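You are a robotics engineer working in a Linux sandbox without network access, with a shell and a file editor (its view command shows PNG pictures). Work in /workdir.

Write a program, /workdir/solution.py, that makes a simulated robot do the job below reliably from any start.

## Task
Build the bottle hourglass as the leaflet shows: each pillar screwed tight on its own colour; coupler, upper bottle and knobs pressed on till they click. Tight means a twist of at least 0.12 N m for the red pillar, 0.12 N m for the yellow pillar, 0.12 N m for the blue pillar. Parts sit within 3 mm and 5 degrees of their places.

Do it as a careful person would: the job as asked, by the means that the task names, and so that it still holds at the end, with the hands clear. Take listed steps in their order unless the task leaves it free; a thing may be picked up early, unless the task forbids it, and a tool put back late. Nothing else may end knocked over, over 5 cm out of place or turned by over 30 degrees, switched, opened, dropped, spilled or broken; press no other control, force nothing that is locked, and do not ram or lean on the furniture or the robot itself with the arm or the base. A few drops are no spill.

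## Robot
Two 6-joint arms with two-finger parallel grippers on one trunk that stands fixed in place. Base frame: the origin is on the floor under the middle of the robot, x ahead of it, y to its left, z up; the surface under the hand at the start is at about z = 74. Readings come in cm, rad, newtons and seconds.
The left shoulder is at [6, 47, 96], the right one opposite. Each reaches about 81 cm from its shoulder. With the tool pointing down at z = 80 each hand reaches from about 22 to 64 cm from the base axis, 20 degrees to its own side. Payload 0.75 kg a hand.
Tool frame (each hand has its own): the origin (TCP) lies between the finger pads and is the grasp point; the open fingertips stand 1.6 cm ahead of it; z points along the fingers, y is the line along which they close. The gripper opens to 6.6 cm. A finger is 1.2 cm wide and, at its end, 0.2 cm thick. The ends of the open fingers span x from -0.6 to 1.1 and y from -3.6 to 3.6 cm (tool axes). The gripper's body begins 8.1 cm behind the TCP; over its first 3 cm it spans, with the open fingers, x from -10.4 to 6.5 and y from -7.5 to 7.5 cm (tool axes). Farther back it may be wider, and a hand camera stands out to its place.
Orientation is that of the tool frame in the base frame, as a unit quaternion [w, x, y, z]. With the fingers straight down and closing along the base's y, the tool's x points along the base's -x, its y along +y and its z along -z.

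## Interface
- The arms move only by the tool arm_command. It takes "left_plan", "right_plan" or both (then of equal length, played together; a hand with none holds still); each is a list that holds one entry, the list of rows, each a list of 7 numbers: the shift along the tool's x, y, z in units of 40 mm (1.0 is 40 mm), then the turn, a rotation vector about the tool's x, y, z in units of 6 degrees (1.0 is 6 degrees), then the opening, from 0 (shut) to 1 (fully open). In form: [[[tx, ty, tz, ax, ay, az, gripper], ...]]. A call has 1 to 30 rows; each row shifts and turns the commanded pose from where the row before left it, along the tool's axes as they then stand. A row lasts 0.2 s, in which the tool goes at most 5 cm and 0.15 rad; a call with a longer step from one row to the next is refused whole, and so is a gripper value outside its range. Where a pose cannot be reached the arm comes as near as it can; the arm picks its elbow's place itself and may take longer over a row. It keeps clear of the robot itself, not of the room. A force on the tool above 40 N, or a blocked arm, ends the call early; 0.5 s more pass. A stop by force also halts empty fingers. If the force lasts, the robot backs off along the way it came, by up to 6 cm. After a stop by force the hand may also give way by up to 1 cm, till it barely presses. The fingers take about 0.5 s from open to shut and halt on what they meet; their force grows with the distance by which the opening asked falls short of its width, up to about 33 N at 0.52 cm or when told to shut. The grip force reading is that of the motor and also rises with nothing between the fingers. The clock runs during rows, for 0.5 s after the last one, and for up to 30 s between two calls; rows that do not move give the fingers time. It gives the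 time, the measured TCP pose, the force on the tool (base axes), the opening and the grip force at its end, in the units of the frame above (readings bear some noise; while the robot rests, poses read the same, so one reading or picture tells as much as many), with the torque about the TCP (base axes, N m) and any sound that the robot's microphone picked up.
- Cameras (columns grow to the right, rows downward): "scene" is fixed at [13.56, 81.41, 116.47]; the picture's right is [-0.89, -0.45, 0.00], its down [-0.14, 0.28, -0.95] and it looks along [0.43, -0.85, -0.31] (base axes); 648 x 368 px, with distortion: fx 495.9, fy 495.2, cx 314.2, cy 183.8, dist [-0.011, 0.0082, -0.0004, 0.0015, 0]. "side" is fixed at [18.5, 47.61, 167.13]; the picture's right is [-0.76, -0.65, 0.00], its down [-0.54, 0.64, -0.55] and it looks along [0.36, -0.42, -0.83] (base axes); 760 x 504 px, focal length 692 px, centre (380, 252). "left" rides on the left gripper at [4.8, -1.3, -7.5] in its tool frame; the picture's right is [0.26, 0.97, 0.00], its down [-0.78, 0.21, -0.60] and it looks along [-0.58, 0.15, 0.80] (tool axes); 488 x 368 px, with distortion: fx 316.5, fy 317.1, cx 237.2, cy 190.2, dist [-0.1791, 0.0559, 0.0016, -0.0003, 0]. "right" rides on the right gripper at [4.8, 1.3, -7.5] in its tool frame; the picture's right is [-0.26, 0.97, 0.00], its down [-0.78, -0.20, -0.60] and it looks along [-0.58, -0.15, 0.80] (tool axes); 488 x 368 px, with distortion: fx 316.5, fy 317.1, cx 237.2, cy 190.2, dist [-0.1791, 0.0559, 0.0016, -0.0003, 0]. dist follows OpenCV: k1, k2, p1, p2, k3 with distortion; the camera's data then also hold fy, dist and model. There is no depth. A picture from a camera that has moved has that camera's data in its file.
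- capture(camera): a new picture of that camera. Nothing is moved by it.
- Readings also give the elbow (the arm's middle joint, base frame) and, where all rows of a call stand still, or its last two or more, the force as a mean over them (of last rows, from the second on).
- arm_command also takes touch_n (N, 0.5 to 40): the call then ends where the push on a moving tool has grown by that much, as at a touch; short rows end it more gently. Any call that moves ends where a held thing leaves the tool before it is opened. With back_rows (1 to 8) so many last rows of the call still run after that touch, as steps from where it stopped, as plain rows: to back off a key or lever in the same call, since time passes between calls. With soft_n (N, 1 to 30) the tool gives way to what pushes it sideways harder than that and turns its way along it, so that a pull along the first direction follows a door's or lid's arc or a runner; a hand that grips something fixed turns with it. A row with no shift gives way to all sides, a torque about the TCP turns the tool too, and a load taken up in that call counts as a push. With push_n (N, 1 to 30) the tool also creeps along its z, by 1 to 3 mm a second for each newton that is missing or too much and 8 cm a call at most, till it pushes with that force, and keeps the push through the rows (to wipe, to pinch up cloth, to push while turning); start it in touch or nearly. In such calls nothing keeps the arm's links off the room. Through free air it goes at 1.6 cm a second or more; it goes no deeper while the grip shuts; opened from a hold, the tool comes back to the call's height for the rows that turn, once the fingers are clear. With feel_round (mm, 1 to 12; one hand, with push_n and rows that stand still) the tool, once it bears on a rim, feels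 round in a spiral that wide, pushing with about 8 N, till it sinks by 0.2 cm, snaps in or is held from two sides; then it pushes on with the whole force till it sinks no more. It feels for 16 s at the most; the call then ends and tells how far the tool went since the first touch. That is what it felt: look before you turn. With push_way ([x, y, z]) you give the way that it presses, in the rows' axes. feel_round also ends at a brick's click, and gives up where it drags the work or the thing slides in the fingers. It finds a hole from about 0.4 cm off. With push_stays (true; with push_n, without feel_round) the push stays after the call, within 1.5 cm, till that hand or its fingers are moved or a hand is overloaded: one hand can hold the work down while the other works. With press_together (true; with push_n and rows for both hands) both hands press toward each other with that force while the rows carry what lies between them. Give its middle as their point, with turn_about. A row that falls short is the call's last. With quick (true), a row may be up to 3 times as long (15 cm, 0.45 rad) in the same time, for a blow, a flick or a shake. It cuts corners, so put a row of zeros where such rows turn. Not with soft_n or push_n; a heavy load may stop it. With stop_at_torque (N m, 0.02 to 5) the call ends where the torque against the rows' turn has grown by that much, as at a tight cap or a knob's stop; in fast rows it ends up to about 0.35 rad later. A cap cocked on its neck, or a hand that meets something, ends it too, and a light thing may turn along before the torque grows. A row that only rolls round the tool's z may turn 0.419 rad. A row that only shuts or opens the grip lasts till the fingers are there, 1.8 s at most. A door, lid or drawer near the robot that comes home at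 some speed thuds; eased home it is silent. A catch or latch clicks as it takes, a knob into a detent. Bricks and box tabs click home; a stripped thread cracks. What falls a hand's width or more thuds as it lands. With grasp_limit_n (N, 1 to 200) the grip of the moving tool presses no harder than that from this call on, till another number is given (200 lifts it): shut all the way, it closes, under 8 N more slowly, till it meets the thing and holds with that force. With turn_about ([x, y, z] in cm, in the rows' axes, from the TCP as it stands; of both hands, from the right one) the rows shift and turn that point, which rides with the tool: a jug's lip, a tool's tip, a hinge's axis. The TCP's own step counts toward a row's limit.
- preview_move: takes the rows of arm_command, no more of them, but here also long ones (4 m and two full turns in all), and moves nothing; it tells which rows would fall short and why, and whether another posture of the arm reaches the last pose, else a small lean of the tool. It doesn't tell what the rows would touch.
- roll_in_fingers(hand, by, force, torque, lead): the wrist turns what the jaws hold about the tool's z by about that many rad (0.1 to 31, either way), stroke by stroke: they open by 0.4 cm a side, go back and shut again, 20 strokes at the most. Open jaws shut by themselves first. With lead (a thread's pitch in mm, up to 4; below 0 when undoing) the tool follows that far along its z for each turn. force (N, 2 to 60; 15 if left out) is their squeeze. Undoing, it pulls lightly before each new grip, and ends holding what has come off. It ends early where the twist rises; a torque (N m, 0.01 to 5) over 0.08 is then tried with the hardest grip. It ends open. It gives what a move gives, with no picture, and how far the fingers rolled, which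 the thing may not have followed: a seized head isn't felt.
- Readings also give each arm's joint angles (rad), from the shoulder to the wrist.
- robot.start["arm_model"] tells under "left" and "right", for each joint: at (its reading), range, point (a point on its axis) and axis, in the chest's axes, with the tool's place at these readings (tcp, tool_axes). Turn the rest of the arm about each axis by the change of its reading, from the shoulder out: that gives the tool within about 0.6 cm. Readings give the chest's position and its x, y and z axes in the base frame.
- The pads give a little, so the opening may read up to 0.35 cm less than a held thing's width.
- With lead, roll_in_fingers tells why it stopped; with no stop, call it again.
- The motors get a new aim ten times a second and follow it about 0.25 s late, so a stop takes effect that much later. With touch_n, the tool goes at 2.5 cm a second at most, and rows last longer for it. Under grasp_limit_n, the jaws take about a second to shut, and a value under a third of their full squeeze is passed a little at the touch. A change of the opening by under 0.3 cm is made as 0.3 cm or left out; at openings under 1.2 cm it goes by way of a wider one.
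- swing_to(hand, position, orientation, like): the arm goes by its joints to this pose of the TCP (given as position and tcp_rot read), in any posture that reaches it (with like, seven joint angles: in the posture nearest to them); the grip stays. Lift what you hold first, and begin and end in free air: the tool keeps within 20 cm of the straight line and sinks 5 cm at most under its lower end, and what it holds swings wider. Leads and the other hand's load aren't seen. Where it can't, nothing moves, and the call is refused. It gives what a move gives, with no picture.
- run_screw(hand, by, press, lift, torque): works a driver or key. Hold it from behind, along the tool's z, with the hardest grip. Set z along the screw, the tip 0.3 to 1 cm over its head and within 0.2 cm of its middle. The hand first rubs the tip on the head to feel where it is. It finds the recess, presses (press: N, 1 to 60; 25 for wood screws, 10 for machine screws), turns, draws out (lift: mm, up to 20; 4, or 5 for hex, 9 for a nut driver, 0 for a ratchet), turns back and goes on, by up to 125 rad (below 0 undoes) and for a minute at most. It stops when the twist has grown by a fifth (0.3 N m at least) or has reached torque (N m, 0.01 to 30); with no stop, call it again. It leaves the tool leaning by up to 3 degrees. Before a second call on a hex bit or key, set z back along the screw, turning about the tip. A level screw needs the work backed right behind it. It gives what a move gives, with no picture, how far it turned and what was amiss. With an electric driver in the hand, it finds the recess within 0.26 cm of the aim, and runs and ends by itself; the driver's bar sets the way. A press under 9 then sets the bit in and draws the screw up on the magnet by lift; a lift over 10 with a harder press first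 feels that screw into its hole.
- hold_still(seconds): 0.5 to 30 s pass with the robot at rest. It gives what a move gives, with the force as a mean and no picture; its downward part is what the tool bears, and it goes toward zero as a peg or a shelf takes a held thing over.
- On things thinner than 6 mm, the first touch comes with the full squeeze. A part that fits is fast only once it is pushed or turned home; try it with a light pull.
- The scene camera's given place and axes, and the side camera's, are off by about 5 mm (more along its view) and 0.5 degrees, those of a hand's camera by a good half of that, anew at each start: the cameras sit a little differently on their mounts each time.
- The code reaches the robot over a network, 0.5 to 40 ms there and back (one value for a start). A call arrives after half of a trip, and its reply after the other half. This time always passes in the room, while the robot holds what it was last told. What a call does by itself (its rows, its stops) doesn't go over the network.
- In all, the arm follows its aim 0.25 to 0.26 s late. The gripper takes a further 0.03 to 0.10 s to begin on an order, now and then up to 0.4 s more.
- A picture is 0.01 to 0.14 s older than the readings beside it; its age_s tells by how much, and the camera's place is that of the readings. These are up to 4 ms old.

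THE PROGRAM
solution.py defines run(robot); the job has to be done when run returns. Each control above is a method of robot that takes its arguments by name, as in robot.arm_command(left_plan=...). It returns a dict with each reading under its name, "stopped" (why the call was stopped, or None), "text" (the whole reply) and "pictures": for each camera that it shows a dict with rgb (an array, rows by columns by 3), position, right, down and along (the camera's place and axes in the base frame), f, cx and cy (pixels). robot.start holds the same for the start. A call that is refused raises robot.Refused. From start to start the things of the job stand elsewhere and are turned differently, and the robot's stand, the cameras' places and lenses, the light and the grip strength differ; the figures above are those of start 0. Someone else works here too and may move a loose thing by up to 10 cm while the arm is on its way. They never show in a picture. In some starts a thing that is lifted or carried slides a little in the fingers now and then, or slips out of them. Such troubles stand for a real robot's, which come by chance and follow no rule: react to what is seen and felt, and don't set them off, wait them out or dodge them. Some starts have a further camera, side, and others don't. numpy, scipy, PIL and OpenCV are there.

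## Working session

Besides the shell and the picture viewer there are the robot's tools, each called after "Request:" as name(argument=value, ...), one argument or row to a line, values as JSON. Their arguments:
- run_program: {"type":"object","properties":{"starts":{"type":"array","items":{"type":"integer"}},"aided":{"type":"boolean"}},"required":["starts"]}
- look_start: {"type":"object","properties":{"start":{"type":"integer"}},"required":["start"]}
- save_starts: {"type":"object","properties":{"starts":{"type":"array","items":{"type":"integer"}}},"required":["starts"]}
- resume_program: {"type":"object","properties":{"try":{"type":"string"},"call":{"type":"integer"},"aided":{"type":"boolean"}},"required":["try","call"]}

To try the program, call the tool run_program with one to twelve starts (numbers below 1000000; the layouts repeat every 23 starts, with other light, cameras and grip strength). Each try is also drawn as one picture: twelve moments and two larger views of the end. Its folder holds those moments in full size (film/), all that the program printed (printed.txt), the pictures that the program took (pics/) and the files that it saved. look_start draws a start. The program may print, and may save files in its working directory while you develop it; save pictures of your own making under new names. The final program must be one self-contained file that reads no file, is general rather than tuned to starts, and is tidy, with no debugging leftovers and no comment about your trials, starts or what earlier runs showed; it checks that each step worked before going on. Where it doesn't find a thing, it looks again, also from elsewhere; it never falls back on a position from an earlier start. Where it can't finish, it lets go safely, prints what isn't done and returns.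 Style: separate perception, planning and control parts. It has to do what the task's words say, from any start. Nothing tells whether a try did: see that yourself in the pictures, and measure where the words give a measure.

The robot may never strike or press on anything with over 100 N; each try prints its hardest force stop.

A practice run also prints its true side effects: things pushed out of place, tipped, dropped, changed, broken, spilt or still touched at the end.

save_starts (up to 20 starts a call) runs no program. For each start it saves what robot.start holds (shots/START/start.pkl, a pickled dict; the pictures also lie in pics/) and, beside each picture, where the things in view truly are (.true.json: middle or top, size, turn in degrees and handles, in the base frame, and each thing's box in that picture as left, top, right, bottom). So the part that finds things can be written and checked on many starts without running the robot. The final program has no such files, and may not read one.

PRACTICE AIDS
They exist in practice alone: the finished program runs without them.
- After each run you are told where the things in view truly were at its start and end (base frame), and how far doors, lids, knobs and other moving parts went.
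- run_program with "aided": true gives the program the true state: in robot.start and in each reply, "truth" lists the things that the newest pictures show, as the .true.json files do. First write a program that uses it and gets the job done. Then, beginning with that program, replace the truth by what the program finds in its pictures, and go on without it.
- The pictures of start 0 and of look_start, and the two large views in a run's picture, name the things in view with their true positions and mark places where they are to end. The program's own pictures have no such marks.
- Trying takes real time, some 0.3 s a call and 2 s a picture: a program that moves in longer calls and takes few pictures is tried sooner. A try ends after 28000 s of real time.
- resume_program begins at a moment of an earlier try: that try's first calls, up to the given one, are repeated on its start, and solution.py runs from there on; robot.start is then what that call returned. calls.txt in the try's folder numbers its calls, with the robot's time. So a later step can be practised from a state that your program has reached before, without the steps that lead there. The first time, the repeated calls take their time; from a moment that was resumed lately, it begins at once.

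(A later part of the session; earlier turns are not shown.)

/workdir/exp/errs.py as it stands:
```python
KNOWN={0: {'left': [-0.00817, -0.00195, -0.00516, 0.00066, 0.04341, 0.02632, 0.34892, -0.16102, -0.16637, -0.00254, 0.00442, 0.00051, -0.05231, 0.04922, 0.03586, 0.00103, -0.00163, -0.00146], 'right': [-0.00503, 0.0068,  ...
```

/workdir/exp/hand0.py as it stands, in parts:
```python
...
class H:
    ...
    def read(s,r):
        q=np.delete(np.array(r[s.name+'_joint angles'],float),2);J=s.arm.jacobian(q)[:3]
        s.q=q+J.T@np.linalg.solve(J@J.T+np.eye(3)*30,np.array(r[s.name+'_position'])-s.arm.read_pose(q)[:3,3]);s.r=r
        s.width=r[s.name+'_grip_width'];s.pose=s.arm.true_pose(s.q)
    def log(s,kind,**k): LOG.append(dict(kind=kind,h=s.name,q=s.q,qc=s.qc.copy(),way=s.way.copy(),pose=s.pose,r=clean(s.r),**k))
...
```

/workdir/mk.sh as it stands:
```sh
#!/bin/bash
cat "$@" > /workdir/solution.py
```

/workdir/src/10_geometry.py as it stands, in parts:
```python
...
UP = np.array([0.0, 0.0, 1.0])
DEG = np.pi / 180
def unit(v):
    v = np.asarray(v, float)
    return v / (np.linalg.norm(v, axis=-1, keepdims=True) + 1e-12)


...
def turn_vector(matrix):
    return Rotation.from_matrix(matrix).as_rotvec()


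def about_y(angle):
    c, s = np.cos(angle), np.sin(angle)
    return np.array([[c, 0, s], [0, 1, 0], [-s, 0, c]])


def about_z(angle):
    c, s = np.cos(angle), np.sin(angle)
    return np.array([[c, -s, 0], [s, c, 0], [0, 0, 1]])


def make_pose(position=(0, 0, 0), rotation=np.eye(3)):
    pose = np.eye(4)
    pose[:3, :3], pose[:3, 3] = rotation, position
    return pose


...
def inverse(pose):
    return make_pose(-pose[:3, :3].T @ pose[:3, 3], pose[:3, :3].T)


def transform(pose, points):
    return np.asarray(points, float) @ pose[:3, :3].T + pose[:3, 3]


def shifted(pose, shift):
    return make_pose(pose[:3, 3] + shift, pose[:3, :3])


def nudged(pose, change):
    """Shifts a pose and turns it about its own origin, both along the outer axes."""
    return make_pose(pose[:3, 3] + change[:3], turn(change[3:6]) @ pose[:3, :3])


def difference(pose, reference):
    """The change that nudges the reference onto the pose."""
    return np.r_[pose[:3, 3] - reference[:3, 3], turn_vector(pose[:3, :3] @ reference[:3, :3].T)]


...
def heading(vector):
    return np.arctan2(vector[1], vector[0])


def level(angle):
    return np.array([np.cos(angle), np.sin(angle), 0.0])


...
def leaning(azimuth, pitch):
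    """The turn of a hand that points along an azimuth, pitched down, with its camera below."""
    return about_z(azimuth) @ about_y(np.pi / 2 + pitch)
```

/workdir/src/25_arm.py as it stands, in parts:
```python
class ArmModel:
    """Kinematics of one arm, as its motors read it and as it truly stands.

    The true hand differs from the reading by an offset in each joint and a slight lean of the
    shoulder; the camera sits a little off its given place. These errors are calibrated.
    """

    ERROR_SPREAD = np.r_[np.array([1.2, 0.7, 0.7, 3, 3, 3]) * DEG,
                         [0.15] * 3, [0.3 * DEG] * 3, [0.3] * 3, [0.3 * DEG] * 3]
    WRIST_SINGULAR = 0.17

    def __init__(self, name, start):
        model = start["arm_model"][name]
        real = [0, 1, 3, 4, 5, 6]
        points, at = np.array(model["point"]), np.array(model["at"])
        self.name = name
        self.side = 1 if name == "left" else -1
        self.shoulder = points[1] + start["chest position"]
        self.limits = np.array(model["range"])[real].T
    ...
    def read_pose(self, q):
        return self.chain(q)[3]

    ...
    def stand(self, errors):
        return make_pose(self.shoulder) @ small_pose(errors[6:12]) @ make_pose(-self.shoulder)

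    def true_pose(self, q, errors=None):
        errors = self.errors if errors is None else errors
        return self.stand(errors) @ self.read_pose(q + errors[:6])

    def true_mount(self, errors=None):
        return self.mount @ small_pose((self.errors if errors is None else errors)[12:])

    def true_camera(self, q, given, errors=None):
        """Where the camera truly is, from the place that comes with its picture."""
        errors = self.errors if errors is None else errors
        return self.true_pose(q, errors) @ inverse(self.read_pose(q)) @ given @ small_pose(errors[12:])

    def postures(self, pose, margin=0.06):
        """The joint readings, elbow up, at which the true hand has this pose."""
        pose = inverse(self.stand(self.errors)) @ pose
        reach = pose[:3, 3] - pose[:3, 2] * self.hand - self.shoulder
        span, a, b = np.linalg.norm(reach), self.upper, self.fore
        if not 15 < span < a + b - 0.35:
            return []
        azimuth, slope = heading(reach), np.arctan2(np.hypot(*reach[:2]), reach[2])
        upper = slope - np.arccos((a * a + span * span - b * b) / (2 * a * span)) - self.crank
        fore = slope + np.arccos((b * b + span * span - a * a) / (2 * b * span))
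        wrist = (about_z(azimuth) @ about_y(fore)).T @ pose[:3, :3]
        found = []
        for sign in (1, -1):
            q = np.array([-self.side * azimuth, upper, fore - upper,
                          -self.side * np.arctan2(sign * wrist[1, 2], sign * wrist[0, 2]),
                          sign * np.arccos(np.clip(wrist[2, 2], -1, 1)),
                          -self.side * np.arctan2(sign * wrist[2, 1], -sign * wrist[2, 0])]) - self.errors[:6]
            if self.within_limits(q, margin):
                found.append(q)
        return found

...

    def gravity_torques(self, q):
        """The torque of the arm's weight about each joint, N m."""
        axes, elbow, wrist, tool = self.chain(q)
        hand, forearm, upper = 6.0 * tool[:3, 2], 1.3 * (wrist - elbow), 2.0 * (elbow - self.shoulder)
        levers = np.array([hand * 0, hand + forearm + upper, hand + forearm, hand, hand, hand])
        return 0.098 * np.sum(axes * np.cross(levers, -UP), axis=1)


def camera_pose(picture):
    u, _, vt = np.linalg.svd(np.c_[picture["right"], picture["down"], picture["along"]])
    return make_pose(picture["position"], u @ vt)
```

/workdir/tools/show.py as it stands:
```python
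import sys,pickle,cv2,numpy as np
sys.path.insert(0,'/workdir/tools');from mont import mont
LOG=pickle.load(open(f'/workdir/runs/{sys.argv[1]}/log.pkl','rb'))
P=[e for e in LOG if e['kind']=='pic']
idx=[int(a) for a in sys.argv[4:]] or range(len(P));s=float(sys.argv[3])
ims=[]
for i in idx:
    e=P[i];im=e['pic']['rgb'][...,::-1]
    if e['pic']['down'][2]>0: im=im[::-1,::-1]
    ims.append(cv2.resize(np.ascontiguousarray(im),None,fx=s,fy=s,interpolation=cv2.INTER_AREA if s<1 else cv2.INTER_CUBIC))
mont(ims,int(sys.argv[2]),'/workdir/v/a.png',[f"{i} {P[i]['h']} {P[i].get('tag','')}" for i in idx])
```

```bash
cd /workdir
cat > src/60_hand.py <<'EOF'


# ======================================================================================
# Control
# ======================================================================================

class Setback(Exception):
    """A move did not go as planned; the step that made it may be tried again."""


class JointPlay:
    """How the soft joints trail their aims: they sag, and friction holds them within a band."""

    STIFFNESS = np.array([50, 265, 227, 15, 45, 10.4])
    # Per joint, in mrad: a constant, the sag per N m, the friction and its rise per N m.
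    TYPICAL = np.array([[0, 0, 4.8, 0], [0, 2.92, 2.8, 1.37], [0, 2.5, 5, 1],
                        [0, 25, 2.4, 4], [1, 7, 2.5, 2], [0, 0, 4.3, 0]]) / 1000
    SPREAD = np.array([[1, 1, 2, 1], [2, 0.3, 2, 0.3], [2, 0.4, 2.5, 0.4],
                       [1, 15, 1, 4], [2, 3, 1, 2], [1, 1, 1.5, 1]]) / 1000
    NOISE = np.array([2.5, 2.5, 2.5, 8, 4, 8]) / 1000

    def __init__(self, arm):
        self.arm = arm
        self.terms = self.TYPICAL.copy()
        self.covariance = np.array([np.diag(row ** 2) for row in self.SPREAD])
        self.bias = np.zeros(6)

    def band(self, q):
        """The middle and the half width of the band in which reading minus aim comes to rest."""
        torques = self.arm.gravity_torques(q)
        constant, sag, friction, rise = self.terms.T
        return constant + sag * torques + self.bias, np.maximum(friction + rise * np.abs(torques), 0.001)

    def aim_for(self, q, way, force=(0, 0, 0)):
        """The aim that brings the joints to q, moving this way, with the hand exerting a force."""
        middle, half = self.band(q)
        return q - middle + way * half + self.arm.jacobian(q)[:3].T @ force / 100 / self.STIFFNESS

    def learn(self, q, aim, way, clean):
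        """Takes in the end of a free move; clean marks the joints that had a good run-up."""
        torques = self.arm.gravity_torques(q)
        for j in np.flatnonzero(clean):
            features = np.array([1, torques[j], -way[j], -way[j] * abs(torques[j])])
            spread = self.covariance[j] @ features
            gain = spread / (features @ spread + self.NOISE[j] ** 2)
            surprise = q[j] - aim[j] - features @ self.terms[j]
            if abs(surprise) < 5 * self.NOISE[j]:
                self.terms[j] += gain * surprise
                self.covariance[j] -= np.outer(gain, spread)
        middle, half = self.band(q)
        lag = q - aim - middle
        self.bias += 0.8 * (lag - np.where(way != 0, -way * half, np.clip(lag, -half, half)))
        self.bias = np.clip(self.bias, -8 * self.NOISE, 8 * self.NOISE)


class Hand:
    """Moves one hand to true poses, making up for its arm's sag and friction."""

    FULL_OPENING = 6.6
    RUN_UP = np.array([10, 12, 12, 14, 14, 14]) / 1000

    def __init__(self, robot, name, start):
        self.robot, self.name = robot, name
        self.arm = ArmModel(name, start)
        self.play = JointPlay(self.arm)
        self.opening = self.FULL_OPENING
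        self.way = np.zeros(6)
        self.load = None
        self.take_readings(start)
        self.aim = self.play.aim_for(self.q, self.way)
        self.goal = self.q

    @property
    def pose(self):
        return self.arm.true_pose(self.q)

    def take_readings(self, reply):
        """The position reading is finer than the joint readings and is used to sharpen them."""
        q = np.delete(np.array(reply[self.name + "_joint angles"], float), 2)
        jacobian = self.arm.jacobian(q)[:3]
        miss = np.array(reply[self.name + "_position"]) - self.arm.read_pose(q)[:3, 3]
        self.q = q + jacobian.T @ np.linalg.solve(jacobian @ jacobian.T + 30 * np.eye(3), miss)
        self.width = reply[self.name + "_grip_width"]
        self.force = np.array(reply[self.name + "_wrist_force"])
        self.reply = reply

    def call(self, control, **arguments):
        try:
            self.take_readings(control(**arguments))
        except self.robot.Refused as refusal:
            raise Setback(f"the {self.name} arm refused a move: {refusal}") from refusal
        if "commanded pose is now the measured" in (self.reply["stopped"] or ""):
            self.aim = self.goal = self.q
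            raise Setback(f"the {self.name} arm was {self.reply['stopped']}")

    def play_aims(self, aims, **options):
        """Sends joint aims as rows, one each."""
        for first in range(0, len(aims), 30):
            rows = []
            for aim in aims[first:first + 30]:
                step = inverse(self.arm.read_pose(self.aim)) @ self.arm.read_pose(aim)
                rows.append([*step[:3, 3] / 4, *turn_vector(step[:3, :3]) / (6 * DEG),
                             self.opening / self.FULL_OPENING])
                self.aim = aim
            self.call(self.robot.arm_command, **{self.name + "_plan": [np.array(rows).tolist()]}, **options)

    def swing_aim(self, aim):
        pose = self.arm.read_pose(aim)
        self.call(self.robot.swing_to, hand=self.name, position=pose[:3, 3].tolist(),
                  orientation=np.roll(Rotation.from_matrix(pose[:3, :3]).as_quat(), 1).tolist(),
                  like=np.insert(aim, 2, 0).tolist())
        self.aim = aim

    def swing(self, q):
        """Goes to a posture by the joints, in free air."""
        travel = q - self.q
        self.way = np.sign(travel)
        self.play.bias *= 0.3
        self.swing_aim(self.play.aim_for(q, self.way))
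        self.goal = q
        if np.abs(self.q - q)[[0, 1, 2, 4]].max() > 0.12:
            raise Setback(f"the {self.name} arm did not reach its posture")
        self.play.learn(self.q, self.aim, self.way, np.abs(travel) > 0.05)

    def follow(self, postures, pace=2.5, free=True, **options):
        """Goes through postures at a pace in cm a row; a free move teaches the model of the play."""
        aims, last, run = [self.aim], self.q, np.zeros(6)
        for q in postures:
            way = np.where(np.abs(q - last) > 0.001, np.sign(q - last), self.way)
            run = np.where(way == self.way, run, 0) + np.abs(q - last)
            self.way, last = way, q
            aims.append(self.play.aim_for(q, way))
        self.play_aims(self.paced(aims, pace), **options)
        self.goal = postures[-1]
        if free:
            self.play.learn(self.q, self.aim, self.way * (run > 0.004), run > 0.012)

    def paced(self, aims, pace):
        """Spreads a chain of aims over rows that keep to the pace."""
        poses = [self.arm.read_pose(aim) for aim in aims]
        steps = [difference(b, a) for a, b in zip(poses, poses[1:])]
        rows = [max(np.linalg.norm(s[:3]) / pace, np.linalg.norm(s[3:]) / 0.11,
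                    np.abs(b - a).max() / 0.2, 0.01) for s, a, b in zip(steps, aims, aims[1:])]
        times = np.r_[0, np.cumsum(rows)]
        ticks = np.linspace(0, times[-1], int(np.ceil(times[-1])) + 1)[1:]
        return list(np.array([np.interp(ticks, times, column) for column in np.transpose(aims)]).T)

    def move(self, *poses, **options):
        """Goes along straight lines through poses."""
        postures = self.arm.line(self.goal, poses)
        if postures is None:
            raise Setback(f"the {self.name} arm cannot follow the line")
        self.follow(postures, **options)

    def arrive(self, pose, onward=-UP, **options):
        """Comes to a pose with every joint already running the way that the next move needs."""
        postures = self.arm.line(self.goal, [pose])
        if postures is None:
            raise Setback(f"the {self.name} arm cannot follow the line")
        q = postures[-1]
        rates = np.linalg.solve(self.arm.jacobian(q), np.r_[onward, 0, 0, 0])
        way = np.where(np.abs(rates) > 0.001, np.sign(rates), np.where(q >= self.q, 1, -1))
        self.follow(postures[:-1] + [q - way * self.RUN_UP], **options)
        self.follow([q], pace=0.5)

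    def step(self, point, target, force=(0, 0, 0), free=True):
        """Brings a point that rides with the hand to a place close by.

        The orientation that is asked stays the same, since the robot takes turns only coarsely.
        """
        start, spot = self.q, transform(self.pose, point)
        jacobian = self.arm.jacobian(start)
        follows = np.linalg.inv(jacobian)[:, :3]
        moves = jacobian[:3] + np.cross(jacobian[3:].T, spot - self.pose[:3, 3]).T
        middle, half = self.play.band(start)
        middle = middle - jacobian[:3].T @ force / 100 / self.play.STIFFNESS

        def travel(shift):
            centre = self.aim + follows @ shift + middle - start
            return np.clip(0, centre - half, centre + half)

        shift = np.zeros(3)
        for _ in range(150):
            shift += 0.4 * (target - spot - moves @ travel(shift))
        expected = travel(shift)
        aim = self.arm.nearest_reading(shifted(self.arm.read_pose(self.aim), shift), self.aim)
        self.play_aims(self.paced([self.aim, aim], 0.5))
        moved = self.q - start
        self.way = np.where(np.abs(moved) > 0.0015, np.sign(moved), self.way)
        self.goal = self.q
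        if free:
            running = np.sign(moved) * (np.abs(moved) > 0.0015) * (moved * expected >= 0)
            self.play.learn(self.q, self.aim, running, np.zeros(6, bool))

    def grip(self, opening, **options):
        self.opening = float(np.clip(opening, 0, self.FULL_OPENING))
        self.play_aims([self.aim] * 3, **options)
EOF
python3 - <<'EOF'
s=open('/workdir/src/25_arm.py').read()
old=s[s.index("    def postures(self"):s.index("    def gravity_torques")]
new='''    def readings_for(self, pose):
        """The two sets of joint readings, elbow up, at which the motors read this pose."""
        reach = pose[:3, 3] - pose[:3, 2] * self.hand - self.shoulder
        span, a, b = np.linalg.norm(reach), self.upper, self.fore
        if not 15 < span < a + b - 0.01:
            return []
        azimuth, slope = heading(reach), np.arctan2(np.hypot(*reach[:2]), reach[2])
        upper = slope - np.arccos((a * a + span * span - b * b) / (2 * a * span)) - self.crank
        fore = slope + np.arccos((b * b + span * span - a * a) / (2 * b * span))
        wrist = (about_z(azimuth) @ about_y(fore)).T @ pose[:3, :3]
        return [np.array([-self.side * azimuth, upper, fore - upper,
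                          -self.side * np.arctan2(sign * wrist[1, 2], sign * wrist[0, 2]),
                          sign * np.arccos(np.clip(wrist[2, 2], -1, 1)),
                          -self.side * np.arctan2(sign * wrist[2, 1], -sign * wrist[2, 0])]) for sign in (1, -1)]

    def nearest_reading(self, pose, like):
        return min(self.readings_for(pose), key=lambda q: np.abs(q - like).sum(), default=like)

    def postures(self, pose):
        """The joint readings, well within their ranges, at which the true hand has this pose."""
        found = [q - self.errors[:6] for q in self.readings_for(inverse(self.stand(self.errors)) @ pose)]
        return [q for q in found if q[2] - self.crank > self.ELBOW_STRAIGHT
                and np.all(q > self.limits[0] + 0.06) and np.all(q < self.limits[1] - 0.06)]

    def nearest_posture(self, pose, like):
        return min(self.postures(pose), key=lambda q: np.abs(q - like).sum(), default=None)

    def line(self, q, poses, spacing=1.5):
        """The postures along straight lines from q through poses, or None where they break off."""
        found, start = [], self.true_pose(q)
        for pose in poses:
            change = difference(pose, start)
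            count = int(max(np.linalg.norm(change[:3]), 20 * np.linalg.norm(change[3:])) / spacing) + 1
            for part in np.arange(1, count + 1) / count:
                last, q = q, self.nearest_posture(nudged(start, change * part), q)
                if q is None or np.abs(q - last).max() > 0.3 * spacing:
                    return None
                found.append(q)
            start = pose
        return found

'''
s=s.replace(old,new).replace("    WRIST_SINGULAR = 0.17\n","    WRIST_SINGULAR = 0.2\n    ELBOW_STRAIGHT = 0.28\n")
open('/workdir/src/25_arm.py','w').write(s)
EOF
cat > exp/dev.py <<'EOF'


import pickle,builtins
np.set_printoptions(precision=2,suppress=True,linewidth=200)
LOG=[]
_call=Hand.call
def _logged(self,control,**a):
    try: _call(self,control,**a)
    finally: LOG.append(dict(kind=getattr(control,'__name__','call'),h=self.name,q=self.q,qc=self.aim,pose=self.pose,r={k:v for k,v in self.reply.items() if k not in('pictures','truth')}))
Hand.call=_logged
def lean(h,p,pitch,daz=0,roll=0):
    p=np.array(p,float);return make_pose(p,leaning(heading(p-h.arm.shoulder)+daz*DEG,pitch*DEG)@about_z(roll*DEG))
def lookpose(h,eye,target):
    z=unit(np.array(target,float)-eye);d=unit(UP-z*(UP@z));return make_pose(eye,np.c_[np.cross(d,z),d,z])@inverse(h.arm.true_mount())
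def sw(h,T): h.swing(min(h.arm.postures(T),key=lambda q:abs(q[3])+0.3*abs(q[5])))
def snap(h,tag='',other=None):
    r=h.robot.capture(camera=h.name);p=r['pictures'][h.name]
    LOG.append(dict(kind='pic',h=h.name,q=h.q,pose=h.pose,tag=tag,pic=p,cam=h.arm.true_camera(h.q,camera_pose(p)),truth=r.get('truth'),other=other and other.pose,width=h.width,other_width=other and other.width));return r.get('truth',[])
def tr(truth,name,near=None):
    c=[t for t in truth if name in t['name']]
    if near is not None: c.sort(key=lambda t:np.linalg.norm(np.array(t['centre'])-near))
    return c and (np.array(c[0]['centre']),c[0]['tilt'],c[0]['yaw'])
def run(robot):
    start=robot.start if robot.start['t']==0 else pickle.load(open('/workdir/shots/%d/start.pkl'%START,'rb'))
    hs=[Hand(robot,n,start) for n in('left','right')]
    for h in hs:
        h.arm.errors=np.array(KNOWN[START][h.name]);h.take_readings(robot.start);h.goal=h.q;h.aim=h.play.aim_for(h.q,h.way)
        if robot.start['t']>0 and robot.start[h.name+'_gripper_force']>10: h.opening=0
    try: job(robot,*hs)
    finally: pickle.dump(LOG,open('log.pkl','wb'))
EOF
cat > exp/e9.py <<'EOF'
START=0
def job(robot,L,R):
    rng=np.random.default_rng(0)
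    for h,o in ((L,R),(R,L)):
        sw(o,lean(o,[28,40*o.arm.side,105],60))
        for p,pitch,daz,pt in (([33,2,89],25,0,[9,0,4]),([31,2,88],30,35,[0,0,1]),([31,2,99],75,0,[0,0,1]),([31,2,84],45,-30,[0,0,1]),([52,25*h.arm.side,90],70,0,[0,0,1])):
            T=lean(h,p,pitch,daz);sw(h,shifted(T,[0,0,5]));h.arrive(T);tg=transform(T,pt);es=[transform(h.pose,pt)-tg]
            snap(h);tg=tg+np.r_[rng.normal(size=2)*0.15,-0.8]
            for k in range(6):
                h.step(pt,tg);es.append(transform(h.pose,pt)-tg)
                if k>0: tg=tg+[0,0,-0.25]
            print(h.name[0],pitch,'%.2f'%h.q[4],(np.hypot(*np.array(es)[:,:2].T)*10).round(1),(np.array(es)[:,2]*10).round(1),np.degrees(np.linalg.norm(difference(h.pose,T)[3:])).round(1))
EOF
./mk.sh src/00* src/10* src/25* src/60* exp/errs.py exp/dev.py exp/e9.py
```

```text
(no output)
```

Request:
run_program(
  starts=[0],
  aided=true,
)

```text
start 0: the program ran to its end; ended at 109 s after 102 calls; force stops 0; side effects: none; picture: runs/012_start0/film.png
truly, at the start (base frame, cm): hourglass foot middle [48.5, -2.0, 75.1], turned -175.0 degrees; brass collar middle [55.7, 34.2, 75.0], turned -33.0 degrees; brass collar middle [52.1, 29.6, 75.0], turned 156.0 degrees; brass collar middle [59.3, 28.3, 75.0], turned 40.0 degrees; three-armed yoke middle [51.6, 18.5, 76.0], turned 90.0 degrees; cork cup middle [56.2, -39.0, 75.7], turned 158.0 degrees; cork cup middle [44.2, -34.7, 75.7], turned -88.0 degrees; sand-filled mini bottle middle [58.0, -21.0, 79.1], turned -74.0 degrees; red pillar middle [65.0, 24.0, 86.0], turned -90.0 degrees; ball knob middle [60.5, 20.6, 75.7], turned -84.0 degrees; yellow pillar middle [65.0, 16.0, 86.0], turned -90.0 degrees; ball knob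 middle [39.0, 24.1, 75.1], turned 58.0 degrees; blue pillar middle [65.0, 32.0, 86.0], turned -90.0 degrees; ball knob middle [64.8, 38.4, 75.1], turned -118.0 degrees; neck coupler middle [64.7, -35.6, 76.1], turned -172.0 degrees; empty mini bottle middle [60.6, -29.7, 79.1], turned -83.0 degrees
truly, at the end (base frame, cm): hourglass foot middle [48.5, -2.0, 75.1], turned -175.0 degrees; brass collar middle [55.7, 34.2, 75.0], turned -33.0 degrees; brass collar middle [52.1, 29.6, 75.0], turned 156.0 degrees; brass collar middle [59.3, 28.3, 75.0], turned 40.0 degrees; three-armed yoke middle [51.6, 18.5, 76.0], turned 90.0 degrees; cork cup middle [56.2, -39.0, 75.7], turned 158.0 degrees; cork cup middle [44.2, -34.7, 75.7], turned -88.0 degrees; sand-filled mini bottle middle [58.0, -21.0, 79.1], turned -74.0 degrees; red pillar middle [65.0, 24.0, 86.0], turned -90.0 degrees; ball knob middle [60.5, 20.6, 75.7], turned -84.0 degrees; yellow pillar middle [65.0, 16.0, 86.0], turned -90.0 degrees; ball knob middle [39.0, 24.1, 75.1], turned 58.0 degrees; blue pillar middle [65.0, 32.0, 86.0], turned -90.0 degrees; ball knob middle [64.8, 38.4, 75.1], turned -118.0 degrees; neck coupler middle [64.7, -35.6, 76.1], turned -172.0 degrees; empty mini bottle middle [60.6, -29.7, 79.1], turned -83.0 degrees
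l 25 -0.58 [0.9 1.2 1.5 0.5 0.7 0.7 0.8] [-2.2  0.4  0.1 -0.4 -0.4  0.1 -0.1] 0.8
l 30 -0.79 [1.8 0.4 0.8 1.  0.4 0.2 0.1] [-0.   1.3  0.5 -0.8  0.5 -0.7  0.3] 0.5
l 75 1.09 [0.5 1.  1.4 0.9 0.8 0.6 0.4] [ 0.3  0.9 -0.6  0.5 -0.6 -0.1  0.3] 0.4
l 45 0.43 [0.9 1.2 0.1 0.5 0.5 1.8 0.4] [-1.2  0.  -1.3  1.1  0.   0.8 -0.1] 0.5
l 70 0.70 [0.4 0.8 1.2 0.6 0.8 0.8 0.6] [-0.2  0.4  0.   0.  -0.  -1.5  1.3] 0.4
r 25 -0.39 [2.4 0.8 3.  2.3 0.7 0.8 0.7] [-0.2 -1.4  1.8 -0.2  0.1 -0.4  0.6] 1.2
r 30 0.74 [1.6 2.1 2.2 1.2 0.6 0.3 0.4] [-0.8 -1.1  2.5 -1.5 -0.5  1.6 -0.2] 1.2
r 75 1.26 [1.8 1.1 0.8 0.8 1.1 1.1 0.6] [ 0.2  1.7  0.4 -0.  -0.4 -0.9  0.9] 0.9
r 45 0.53 [2.7 1.7 0.9 2.3 0.3 1.  1.3] [-0.2  0.6 -0.6 -0.3 -0.4  0.6 -0.7] 0.4
r 70 0.80 [0.7 1.5 0.8 0.5 1.2 0.6 0.8] [-0.   0.1 -1.3  0.3 -0.9  1.4  0.8] 0.2
```

```bash
cd /workdir
sed -i 's/def learn(self, q, aim, way, clean):/def learn(self, q, aim, way, clean, trust=0.8):/; s/self.bias += 0.8 \* (lag/self.bias += trust * (lag/; s/self.play.learn(self.q, self.aim, running, np.zeros(6, bool))/self.play.learn(self.q, self.aim, running, np.zeros(6, bool), trust=0.55)/' src/60_hand.py
cat > exp/e10.py <<'EOF'
START=0
def job(robot,L,R):
    f=np.array([31.7,0.3,76.2]);hole=f+5.6*level(36*DEG)
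    az=heading(hole-R.arm.shoulder);sw(R,lookpose(R,hole-level(az-0.3)*15+[0,0,7],hole+[0,0,1]));R.grip(6.6)
    T=lean(L,[65,16,85],25);sw(L,shifted(T,-T[:3,2]*9+[0,0,3]));L.grip(4);L.move(shifted(T,-T[:3,2]*3));L.arrive(T,T[:3,2]);L.step([0,0,0],T[:3,3])
    L.grip(0);tip=transform(inverse(L.pose),[65,16,74.7]);G=L.pose
    L.move(shifted(G,[0,0,5]),pace=1);L.move(shifted(G,[-12,0,8]))
    Rn=about_z(heading(hole-L.arm.shoulder)-heading(G[:3,2]))@G[:3,:3];T=make_pose(hole-Rn@tip,Rn)
    L.move(shifted(T,[0,0,6]));L.arrive(shifted(T,[0,0,1.5]))
    for z in (1,0.7,0.4):L.step(tip,hole+[0,0,z])
    print(tr(snap(R),'yellow'),transform(L.pose,tip)-hole)
    for z in (0.15,-0.1,-0.35,-0.6,-0.85):
        L.step(tip,hole+[0,0,z],free=False);print(z,transform(L.pose,tip)-hole,L.force)
    print(tr(snap(R),'yellow'))
    L.grip(1.7);print(tr(snap(R),'yellow'));L.grip(3);print(tr(snap(R),'yellow'))
EOF
./mk.sh src/00* src/10* src/25* src/60* exp/errs.py exp/dev.py exp/e10.py
```

```text
(no output)
```

Request:
resume_program(
  try="008_start0",
  call=99,
  aided=true,
)

```text
start 0: the program ran to its end; ended at 108 s after 28 calls; force stops 0; side effects: none; picture: runs/013_start0/film.png
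truly, at the start (base frame, cm): hourglass foot middle [48.5, -2.0, 75.1], turned -175.0 degrees; brass collar middle [55.7, 34.2, 75.0], turned -33.0 degrees; brass collar middle [52.1, 29.6, 75.0], turned 156.0 degrees; brass collar middle [59.3, 28.3, 75.0], turned 40.0 degrees; three-armed yoke middle [51.6, 18.5, 76.0], turned 90.0 degrees; cork cup middle [56.2, -39.0, 75.7], turned 158.0 degrees; cork cup middle [44.2, -34.7, 75.7], turned -88.0 degrees; sand-filled mini bottle middle [58.0, -21.0, 79.1], turned -74.0 degrees; red pillar middle [65.0, 24.0, 86.0], turned -90.0 degrees; ball knob middle [60.5, 20.6, 75.7], turned -84.0 degrees; yellow pillar middle [65.0, 16.0, 86.0], turned -90.0 degrees; ball knob middle [39.0, 24.1, 75.1], turned 58.0 degrees; blue pillar middle [65.0, 32.0, 86.0], turned -90.0 degrees; ball knob middle [64.8, 38.4, 75.1], turned -118.0 degrees; neck coupler middle [64.7, -35.6, 76.1], turned -172.0 degrees; empty mini bottle middle [60.6, -29.7, 79.1], turned -83.0 degrees
truly, at the end (base frame, cm): hourglass foot middle [31.8, 0.3, 75.1], turned -174.0 degrees; brass collar middle [55.7, 34.2, 75.0], turned -33.0 degrees; brass collar middle [52.1, 29.6, 75.0], turned 156.0 degrees; brass collar middle [59.3, 28.3, 75.0], turned 40.0 degrees; three-armed yoke middle [51.6, 18.5, 76.0], turned 90.0 degrees; cork cup middle [56.2, -39.0, 75.7], turned 158.0 degrees; cork cup middle [44.2, -34.7, 75.7], turned -88.0 degrees; sand-filled mini bottle middle [58.0, -21.0, 79.1], turned -74.0 degrees; red pillar middle [65.0, 24.0, 86.0], turned -90.0 degrees; ball knob middle [60.5, 20.6, 75.7], turned -84.0 degrees; yellow pillar middle [36.3, 3.6, 87.1], turned -120.0 degrees; ball knob middle [39.0, 24.1, 75.1], turned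 58.0 degrees; blue pillar middle [65.0, 32.0, 86.0], turned -90.0 degrees; ball knob middle [64.8, 38.4, 75.1], turned -118.0 degrees; empty mini bottle middle [60.6, -29.7, 79.1], turned -83.0 degrees; frame parts tray middle [55.5, 24.0, 76.1], turned -90.0 degrees
(array([36.1,  3.7, 88. ]), 0, -120.0) [0.01 0.02 0.47]
0.15 [ 0.04 -0.04  0.27] [-2.4  5.4  3.2]
-0.1 [-0.03 -0.13 -0.04] [ 1.5 -0.6  3.1]
-0.35 [ 0.01 -0.19 -0.04] [-0.9 -0.2  5.7]
-0.6 [ 0.09 -0.28 -0.05] [-1.6  1.4  6.8]
-0.85 [ 0.25 -0.17 -0.41] [0.7 1.1 5.9]
(array([36.2,  3.7, 87.2]), 0, -120.0)
(array([36.3,  3.6, 87.1]), 0, -120.0)
(array([36.3,  3.6, 87.1]), 0, -120.0)
```

```bash
cd /workdir && python3 tools/show.py 013_start0 2 1.3
```

```text
(no output)
```

View /workdir/v/a.png

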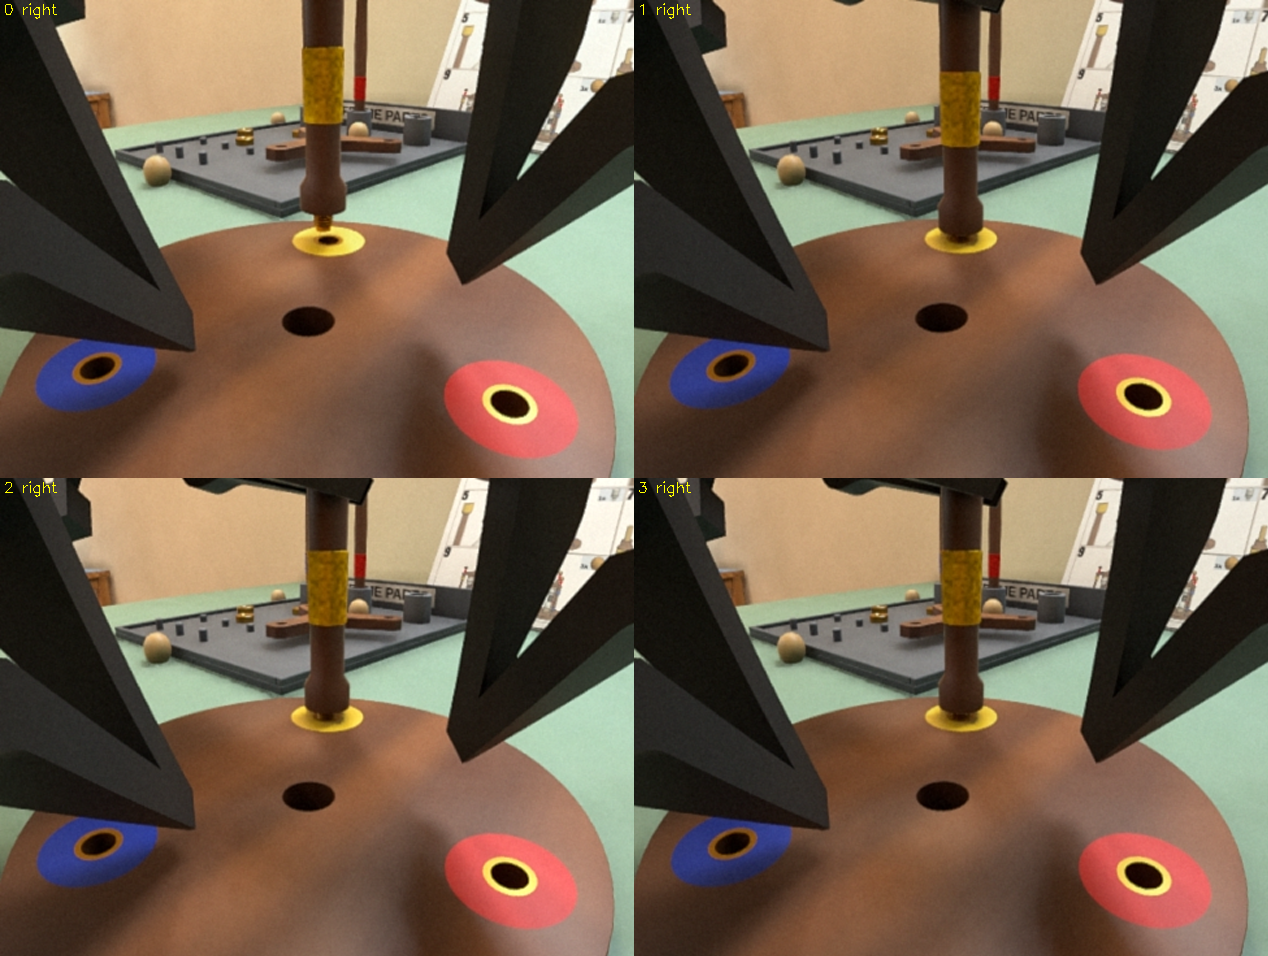

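```bash
cd /workdir
cat > exp/e11.py <<'EOF'
START=0
def job(robot,L,R):
    L.opening=3;P=L.pose;L.swing_aim(L.aim);L.move(shifted(P,-P[:3,2]*7+[0,0,2]))
    T=lean(L,[36.3,3.6,93],90);sw(L,shifted(T,[-4,6,9]));L.grip(4.5);L.move(shifted(T,[0,0,8]));L.arrive(shifted(T,[0,0,1]));L.step([0,0,0],T[:3,3]);L.step([0,0,0],T[:3,3]);snap(L)
    print(tr(snap(R),'yellow'),L.pose[:3,3])
    for k in range(4):
        r=robot.roll_in_fingers(hand='left',by=6.28,force=15,torque=0.2,lead=1.5);L.take_readings(r);t=snap(R)
        print(r['text'].split('chest axes')[1][50:],r['t'],L.pose[:3,3],L.q[5],L.width,tr(t,'yellow'),tr(t,'foot'))
        if 'twist' in r['text'] and 'rose' in r['text']: break
EOF
./mk.sh src/00* src/10* src/25* src/60* exp/errs.py exp/dev.py exp/e11.py; tail -1 runs/013_start0/calls.txt
```

```text
127 108.3 s capture
```

Request:
resume_program(
  try="013_start0",
  call=126,
  aided=true,
)

```text
start 0: the program ran to its end; ended at 161 s after 19 calls; force stops 0; side effects: hourglass yellow is still touched; picture: runs/014_start0/film.png
truly, at the start (base frame, cm): hourglass foot middle [48.5, -2.0, 75.1], turned -175.0 degrees; brass collar middle [55.7, 34.2, 75.0], turned -33.0 degrees; brass collar middle [52.1, 29.6, 75.0], turned 156.0 degrees; brass collar middle [59.3, 28.3, 75.0], turned 40.0 degrees; three-armed yoke middle [51.6, 18.5, 76.0], turned 90.0 degrees; cork cup middle [56.2, -39.0, 75.7], turned 158.0 degrees; cork cup middle [44.2, -34.7, 75.7], turned -88.0 degrees; sand-filled mini bottle middle [58.0, -21.0, 79.1], turned -74.0 degrees; red pillar middle [65.0, 24.0, 86.0], turned -90.0 degrees; ball knob middle [60.5, 20.6, 75.7], turned -84.0 degrees; yellow pillar middle [65.0, 16.0, 86.0], turned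 -90.0 degrees; ball knob middle [39.0, 24.1, 75.1], turned 58.0 degrees; blue pillar middle [65.0, 32.0, 86.0], turned -90.0 degrees; ball knob middle [64.8, 38.4, 75.1], turned -118.0 degrees; neck coupler middle [64.7, -35.6, 76.1], turned -172.0 degrees; empty mini bottle middle [60.6, -29.7, 79.1], turned -83.0 degrees
truly, at the end (base frame, cm): hourglass foot middle [32.6, 0.2, 75.4], turned 157.0 degrees; brass collar middle [55.7, 34.2, 75.0], turned -33.0 degrees; brass collar middle [52.1, 29.6, 75.0], turned 156.0 degrees; brass collar middle [59.3, 28.3, 75.0], turned 40.0 degrees; three-armed yoke middle [51.6, 18.5, 76.0], turned 90.0 degrees; cork cup middle [56.2, -39.0, 75.7], turned 158.0 degrees; cork cup middle [44.2, -34.7, 75.7], turned -88.0 degrees; sand-filled mini bottle middle [58.0, -21.0, 79.1], turned -74.0 degrees; red pillar middle [65.0, 24.0, 86.0], turned -90.0 degrees; ball knob middle [60.5, 20.6, 75.7], turned -84.0 degrees; yellow pillar middle [37.4, 1.2, 87.7], turned -169.0 degrees; ball knob middle [39.0, 24.1, 75.1], turned 58.0 degrees; blue pillar middle [65.0, 32.0, 86.0], turned -90.0 degrees; ball knob middle [64.8, 38.4, 75.1], turned -118.0 degrees; empty mini bottle middle [60.6, -29.7, 79.1], turned -83.0 degrees; frame parts tray middle [55.5, 24.0, 76.1], turned -90.0 degrees
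(array([38.1,  3.7, 87.2]), 0, -135.0) [36.4   3.8  92.88]
0]]
fingers rolled: 0.611
strokes: 1
stopped: the grip shut on nothing 154.8 [37.53  3.92 93.39] -1.0 0.0 (array([37.4,  1.2, 87.7]), 3, -169.0) (array([32.6,  0.2, 75.4]), 3, 157.0)
0]]
fingers rolled: 0.0
strokes: 0
stopped: the jaws are shut, and hold nothing 156.8 [37.54  3.92 93.38] -1.0 0.0 (array([37.4,  1.2, 87.7]), 3, -169.0) (array([32.6,  0.2, 75.4]), 3, 157.0)
0]]
fingers rolled: 0.0
strokes: 0
stopped: the jaws are shut, and hold nothing 158.9 [37.54  3.92 93.38] -1.0 0.0 (array([37.4,  1.2, 87.7]), 3, -169.0) (array([32.6,  0.2, 75.4]), 3, 157.0)
0]]
fingers rolled: 0.0
strokes: 0
stopped: the jaws are shut, and hold nothing 160.9 [37.55  3.92 93.38] -1.0 0.0 (array([37.4,  1.2, 87.7]), 3, -169.0) (array([32.6,  0.2, 75.4]), 3, 157.0)
```

View /workdir/runs/014_start0/film.png

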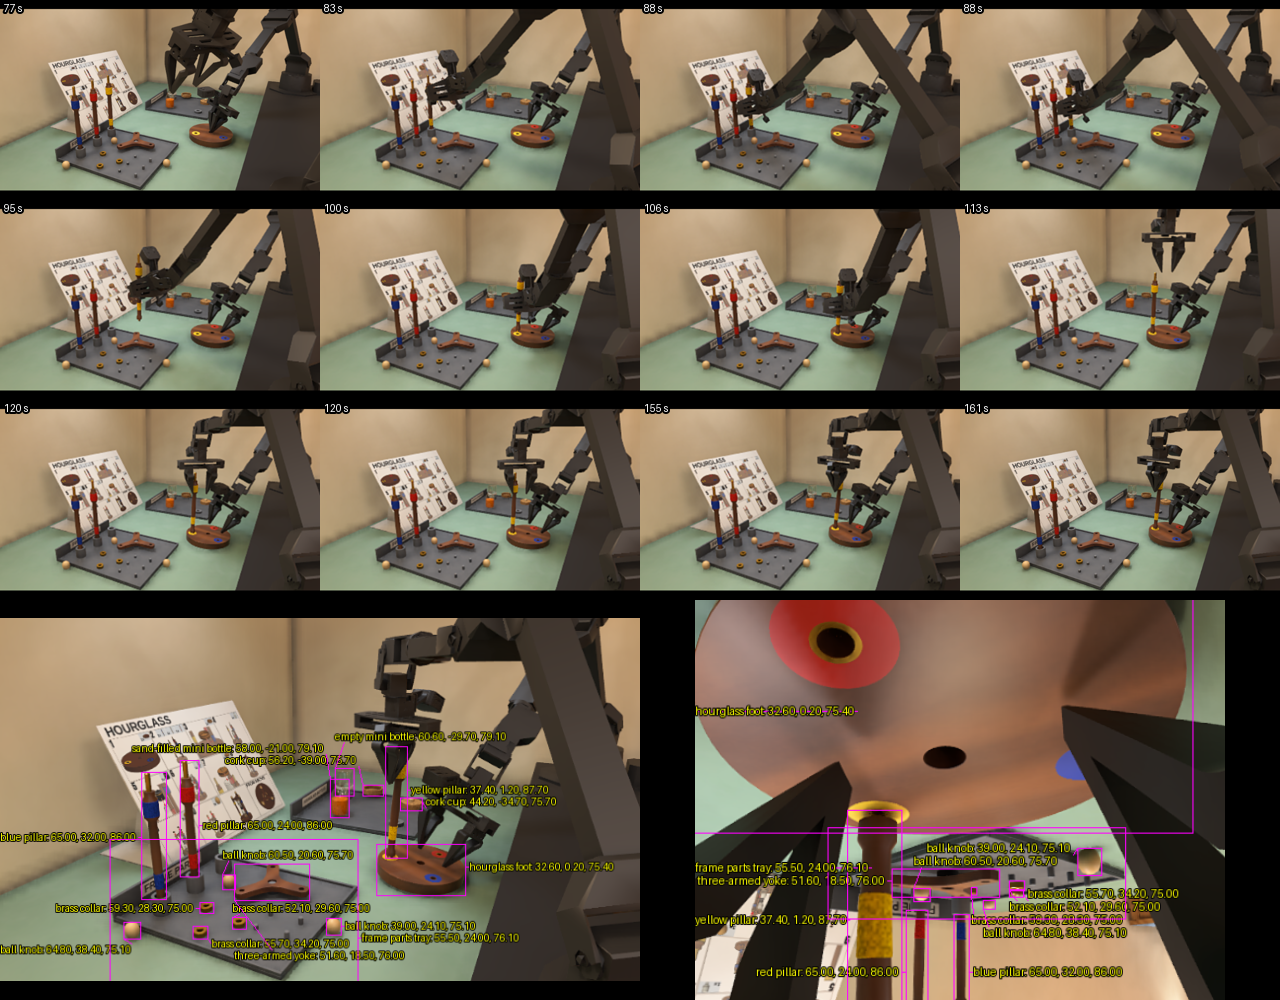

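```bash
cd /workdir && tail -20 runs/014_start0/calls.txt; python3 - <<'EOF'
import pickle,numpy as np
np.set_printoptions(precision=2,suppress=True,linewidth=200)
for e in pickle.load(open('/workdir/runs/014_start0/log.pkl','rb')): print(e['kind'],e['h'],e['pose'][:3,3],e['q'],e.get('r',{}).get('left_wrist_force'))
EOF
```

```text
126 108.3 s arm_command
127 109.1 s swing_to
128 110.4 s arm_command
129 113.5 s swing_to
130 114.8 s arm_command
131 116.1 s arm_command
132 117.3 s arm_command
133 119.0 s arm_command
134 120.1 s arm_command
135 121.0 s arm_command
136 121.0 s capture
137 121.0 s capture
138 154.8 s roll_in_fingers
139 154.8 s capture
140 156.8 s roll_in_fingers
141 156.8 s capture
142 158.9 s roll_in_fingers
143 158.9 s capture
144 160.9 s roll_in_fingers
145 160.9 s capture
call left [36.21  3.63 85.38] [ 0.98  0.49  2.14  0.01 -0.66 -0.04] [0.1, -0.3, -2.5]
call left [32.47  8.87 90.14] [ 0.98  0.21  2.38  0.02 -0.64 -0.04] [3.2, -3.9, -4.5]
call left [ 32.69   9.88 101.82] [ 0.96  0.33  1.26 -0.01  1.51 -0.02] [-4.5, 6.6, -3.7]
call left [ 32.69   9.9  102.03] [ 0.97  0.33  1.25 -0.01  1.52 -0.02] [-4.4, 8.1, -3.5]
call left [ 35.82   3.39 101.39] [ 0.99  0.66  0.74 -0.01  1.71 -0.03] [-7.6, 12.5, -4.8]
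call left [36.38  3.79 95.1 ] [ 0.98  0.62  1.01 -0.02  1.46 -0.04] [7.7, -10.9, 1.6]
call left [36.46  3.77 93.91] [ 0.97  0.64  1.03 -0.01  1.44 -0.02] [1.5, 0.2, 3.0]
call left [36.36  3.86 92.73] [ 0.97  0.64  1.06 -0.01  1.4  -0.01] [3.3, -1.1, 4.8]
call left [36.4   3.8  92.88] [ 0.97  0.65  1.03 -0.01  1.44 -0.01] [-5.9, 13.7, -2.6]
pic left [36.4   3.8  92.88] [ 0.97  0.65  1.03 -0.01  1.44 -0.01] None
pic right [30.72 -1.35 79.25] [ 1.16  0.6   1.76 -0.68  0.4   0.71] None
pic right [30.72 -1.35 79.25] [ 1.16  0.6   1.76 -0.68  0.4   0.71] None
pic right [30.72 -1.35 79.25] [ 1.16  0.6   1.76 -0.68  0.4   0.71] None
pic right [30.72 -1.35 79.25] [ 1.16  0.6   1.76 -0.68  0.4   0.71] None
pic right [30.72 -1.35 79.25] [ 1.16  0.6   1.76 -0.68  0.4   0.71] None
```

```bash
cd /workdir && cat > exp/e11.py <<'EOF'
START=0
def job(robot,L,R):
    L.opening=3;P=L.pose;L.swing_aim(L.aim);L.move(shifted(P,-P[:3,2]*9+[0,0,2]),shifted(P,-P[:3,2]*10+[0,0,16]));print(tr(snap(R),'yellow'))
    T=lean(L,[36.3,3.6,93],90);sw(L,shifted(T,[-3,4,11]));L.grip(4.5);L.move(shifted(T,[0,0,9]));L.arrive(shifted(T,[0,0,1]));L.step([0,0,0],T[:3,3]);L.step([0,0,0],T[:3,3]);snap(L)
    print(tr(snap(R),'yellow'),L.pose[:3,3])
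    for k in range(3):
        r=robot.roll_in_fingers(hand='left',by=6.28,force=15,torque=0.2,lead=1.5);L.take_readings(r);t=snap(R)
        print(r['text'].split('chest axes')[1][54:],r['t'],L.pose[:3,3],L.q[5],L.width,tr(t,'yellow'),tr(t,'foot'))
        if 'stopped' in r['text']: break
EOF
./mk.sh src/00* src/10* src/25* src/60* exp/errs.py exp/dev.py exp/e11.py
```

```text
(no output)
```

Request:
resume_program(
  try="013_start0",
  call=126,
  aided=true,
)

```text
start 0: the program crashed; ended at 109 s after 1 calls; force stops 0; side effects: none; picture: runs/015_start0/film.png
truly, at the start (base frame, cm): hourglass foot middle [48.5, -2.0, 75.1], turned -175.0 degrees; brass collar middle [55.7, 34.2, 75.0], turned -33.0 degrees; brass collar middle [52.1, 29.6, 75.0], turned 156.0 degrees; brass collar middle [59.3, 28.3, 75.0], turned 40.0 degrees; three-armed yoke middle [51.6, 18.5, 76.0], turned 90.0 degrees; cork cup middle [56.2, -39.0, 75.7], turned 158.0 degrees; cork cup middle [44.2, -34.7, 75.7], turned -88.0 degrees; sand-filled mini bottle middle [58.0, -21.0, 79.1], turned -74.0 degrees; red pillar middle [65.0, 24.0, 86.0], turned -90.0 degrees; ball knob middle [60.5, 20.6, 75.7], turned -84.0 degrees; yellow pillar middle [65.0, 16.0, 86.0], turned -90.0 degrees; ball knob middle [39.0, 24.1, 75.1], turned 58.0 degrees; blue pillar middle [65.0, 32.0, 86.0], turned -90.0 degrees; ball knob middle [64.8, 38.4, 75.1], turned -118.0 degrees; neck coupler middle [64.7, -35.6, 76.1], turned -172.0 degrees; empty mini bottle middle [60.6, -29.7, 79.1], turned -83.0 degrees
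truly, at the end (base frame, cm): hourglass foot middle [31.8, 0.3, 75.1], turned -174.0 degrees; brass collar middle [55.7, 34.2, 75.0], turned -33.0 degrees; brass collar middle [52.1, 29.6, 75.0], turned 156.0 degrees; brass collar middle [59.3, 28.3, 75.0], turned 40.0 degrees; three-armed yoke middle [51.6, 18.5, 76.0], turned 90.0 degrees; cork cup middle [56.2, -39.0, 75.7], turned 158.0 degrees; cork cup middle [44.2, -34.7, 75.7], turned -88.0 degrees; sand-filled mini bottle middle [58.0, -21.0, 79.1], turned -74.0 degrees; red pillar middle [65.0, 24.0, 86.0], turned -90.0 degrees; ball knob middle [60.5, 20.6, 75.7], turned -84.0 degrees; yellow pillar middle [36.3, 3.6, 87.1], turned -120.0 degrees; ball knob middle [39.0, 24.1, 75.1], turned 58.0 degrees; blue pillar middle [65.0, 32.0, 86.0], turned -90.0 degrees; ball knob middle [64.8, 38.4, 75.1], turned -118.0 degrees; empty mini bottle middle [60.6, -29.7, 79.1], turned -83.0 degrees; frame parts tray middle [55.5, 24.0, 76.1], turned -90.0 degrees
Traceback (most recent call last):
  File "solution.py", line 455, in run
    try: job(robot,*hs)
         ~~~^^^^^^^^^^^
  File "solution.py", line 459, in job
    L.opening=3;P=L.pose;L.swing_aim(L.aim);L.move(shifted(P,-P[:3,2]*9+[0,0,2]),shifted(P,-P[:3,2]*10+[0,0,16]));print(tr(snap(R),'yellow'))
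                                            ~~~~~~^^^^^^^^^^^^^^^^^^^^^^^^^^^^^^^^^^^^^^^^^^^^^^^^^^^^^^^^^^^^^^^
  File "solution.py", line 380, in move
    raise Setback(f"the {self.name} arm cannot follow the line")
<run_path>.Setback: the left arm cannot follow the line
```

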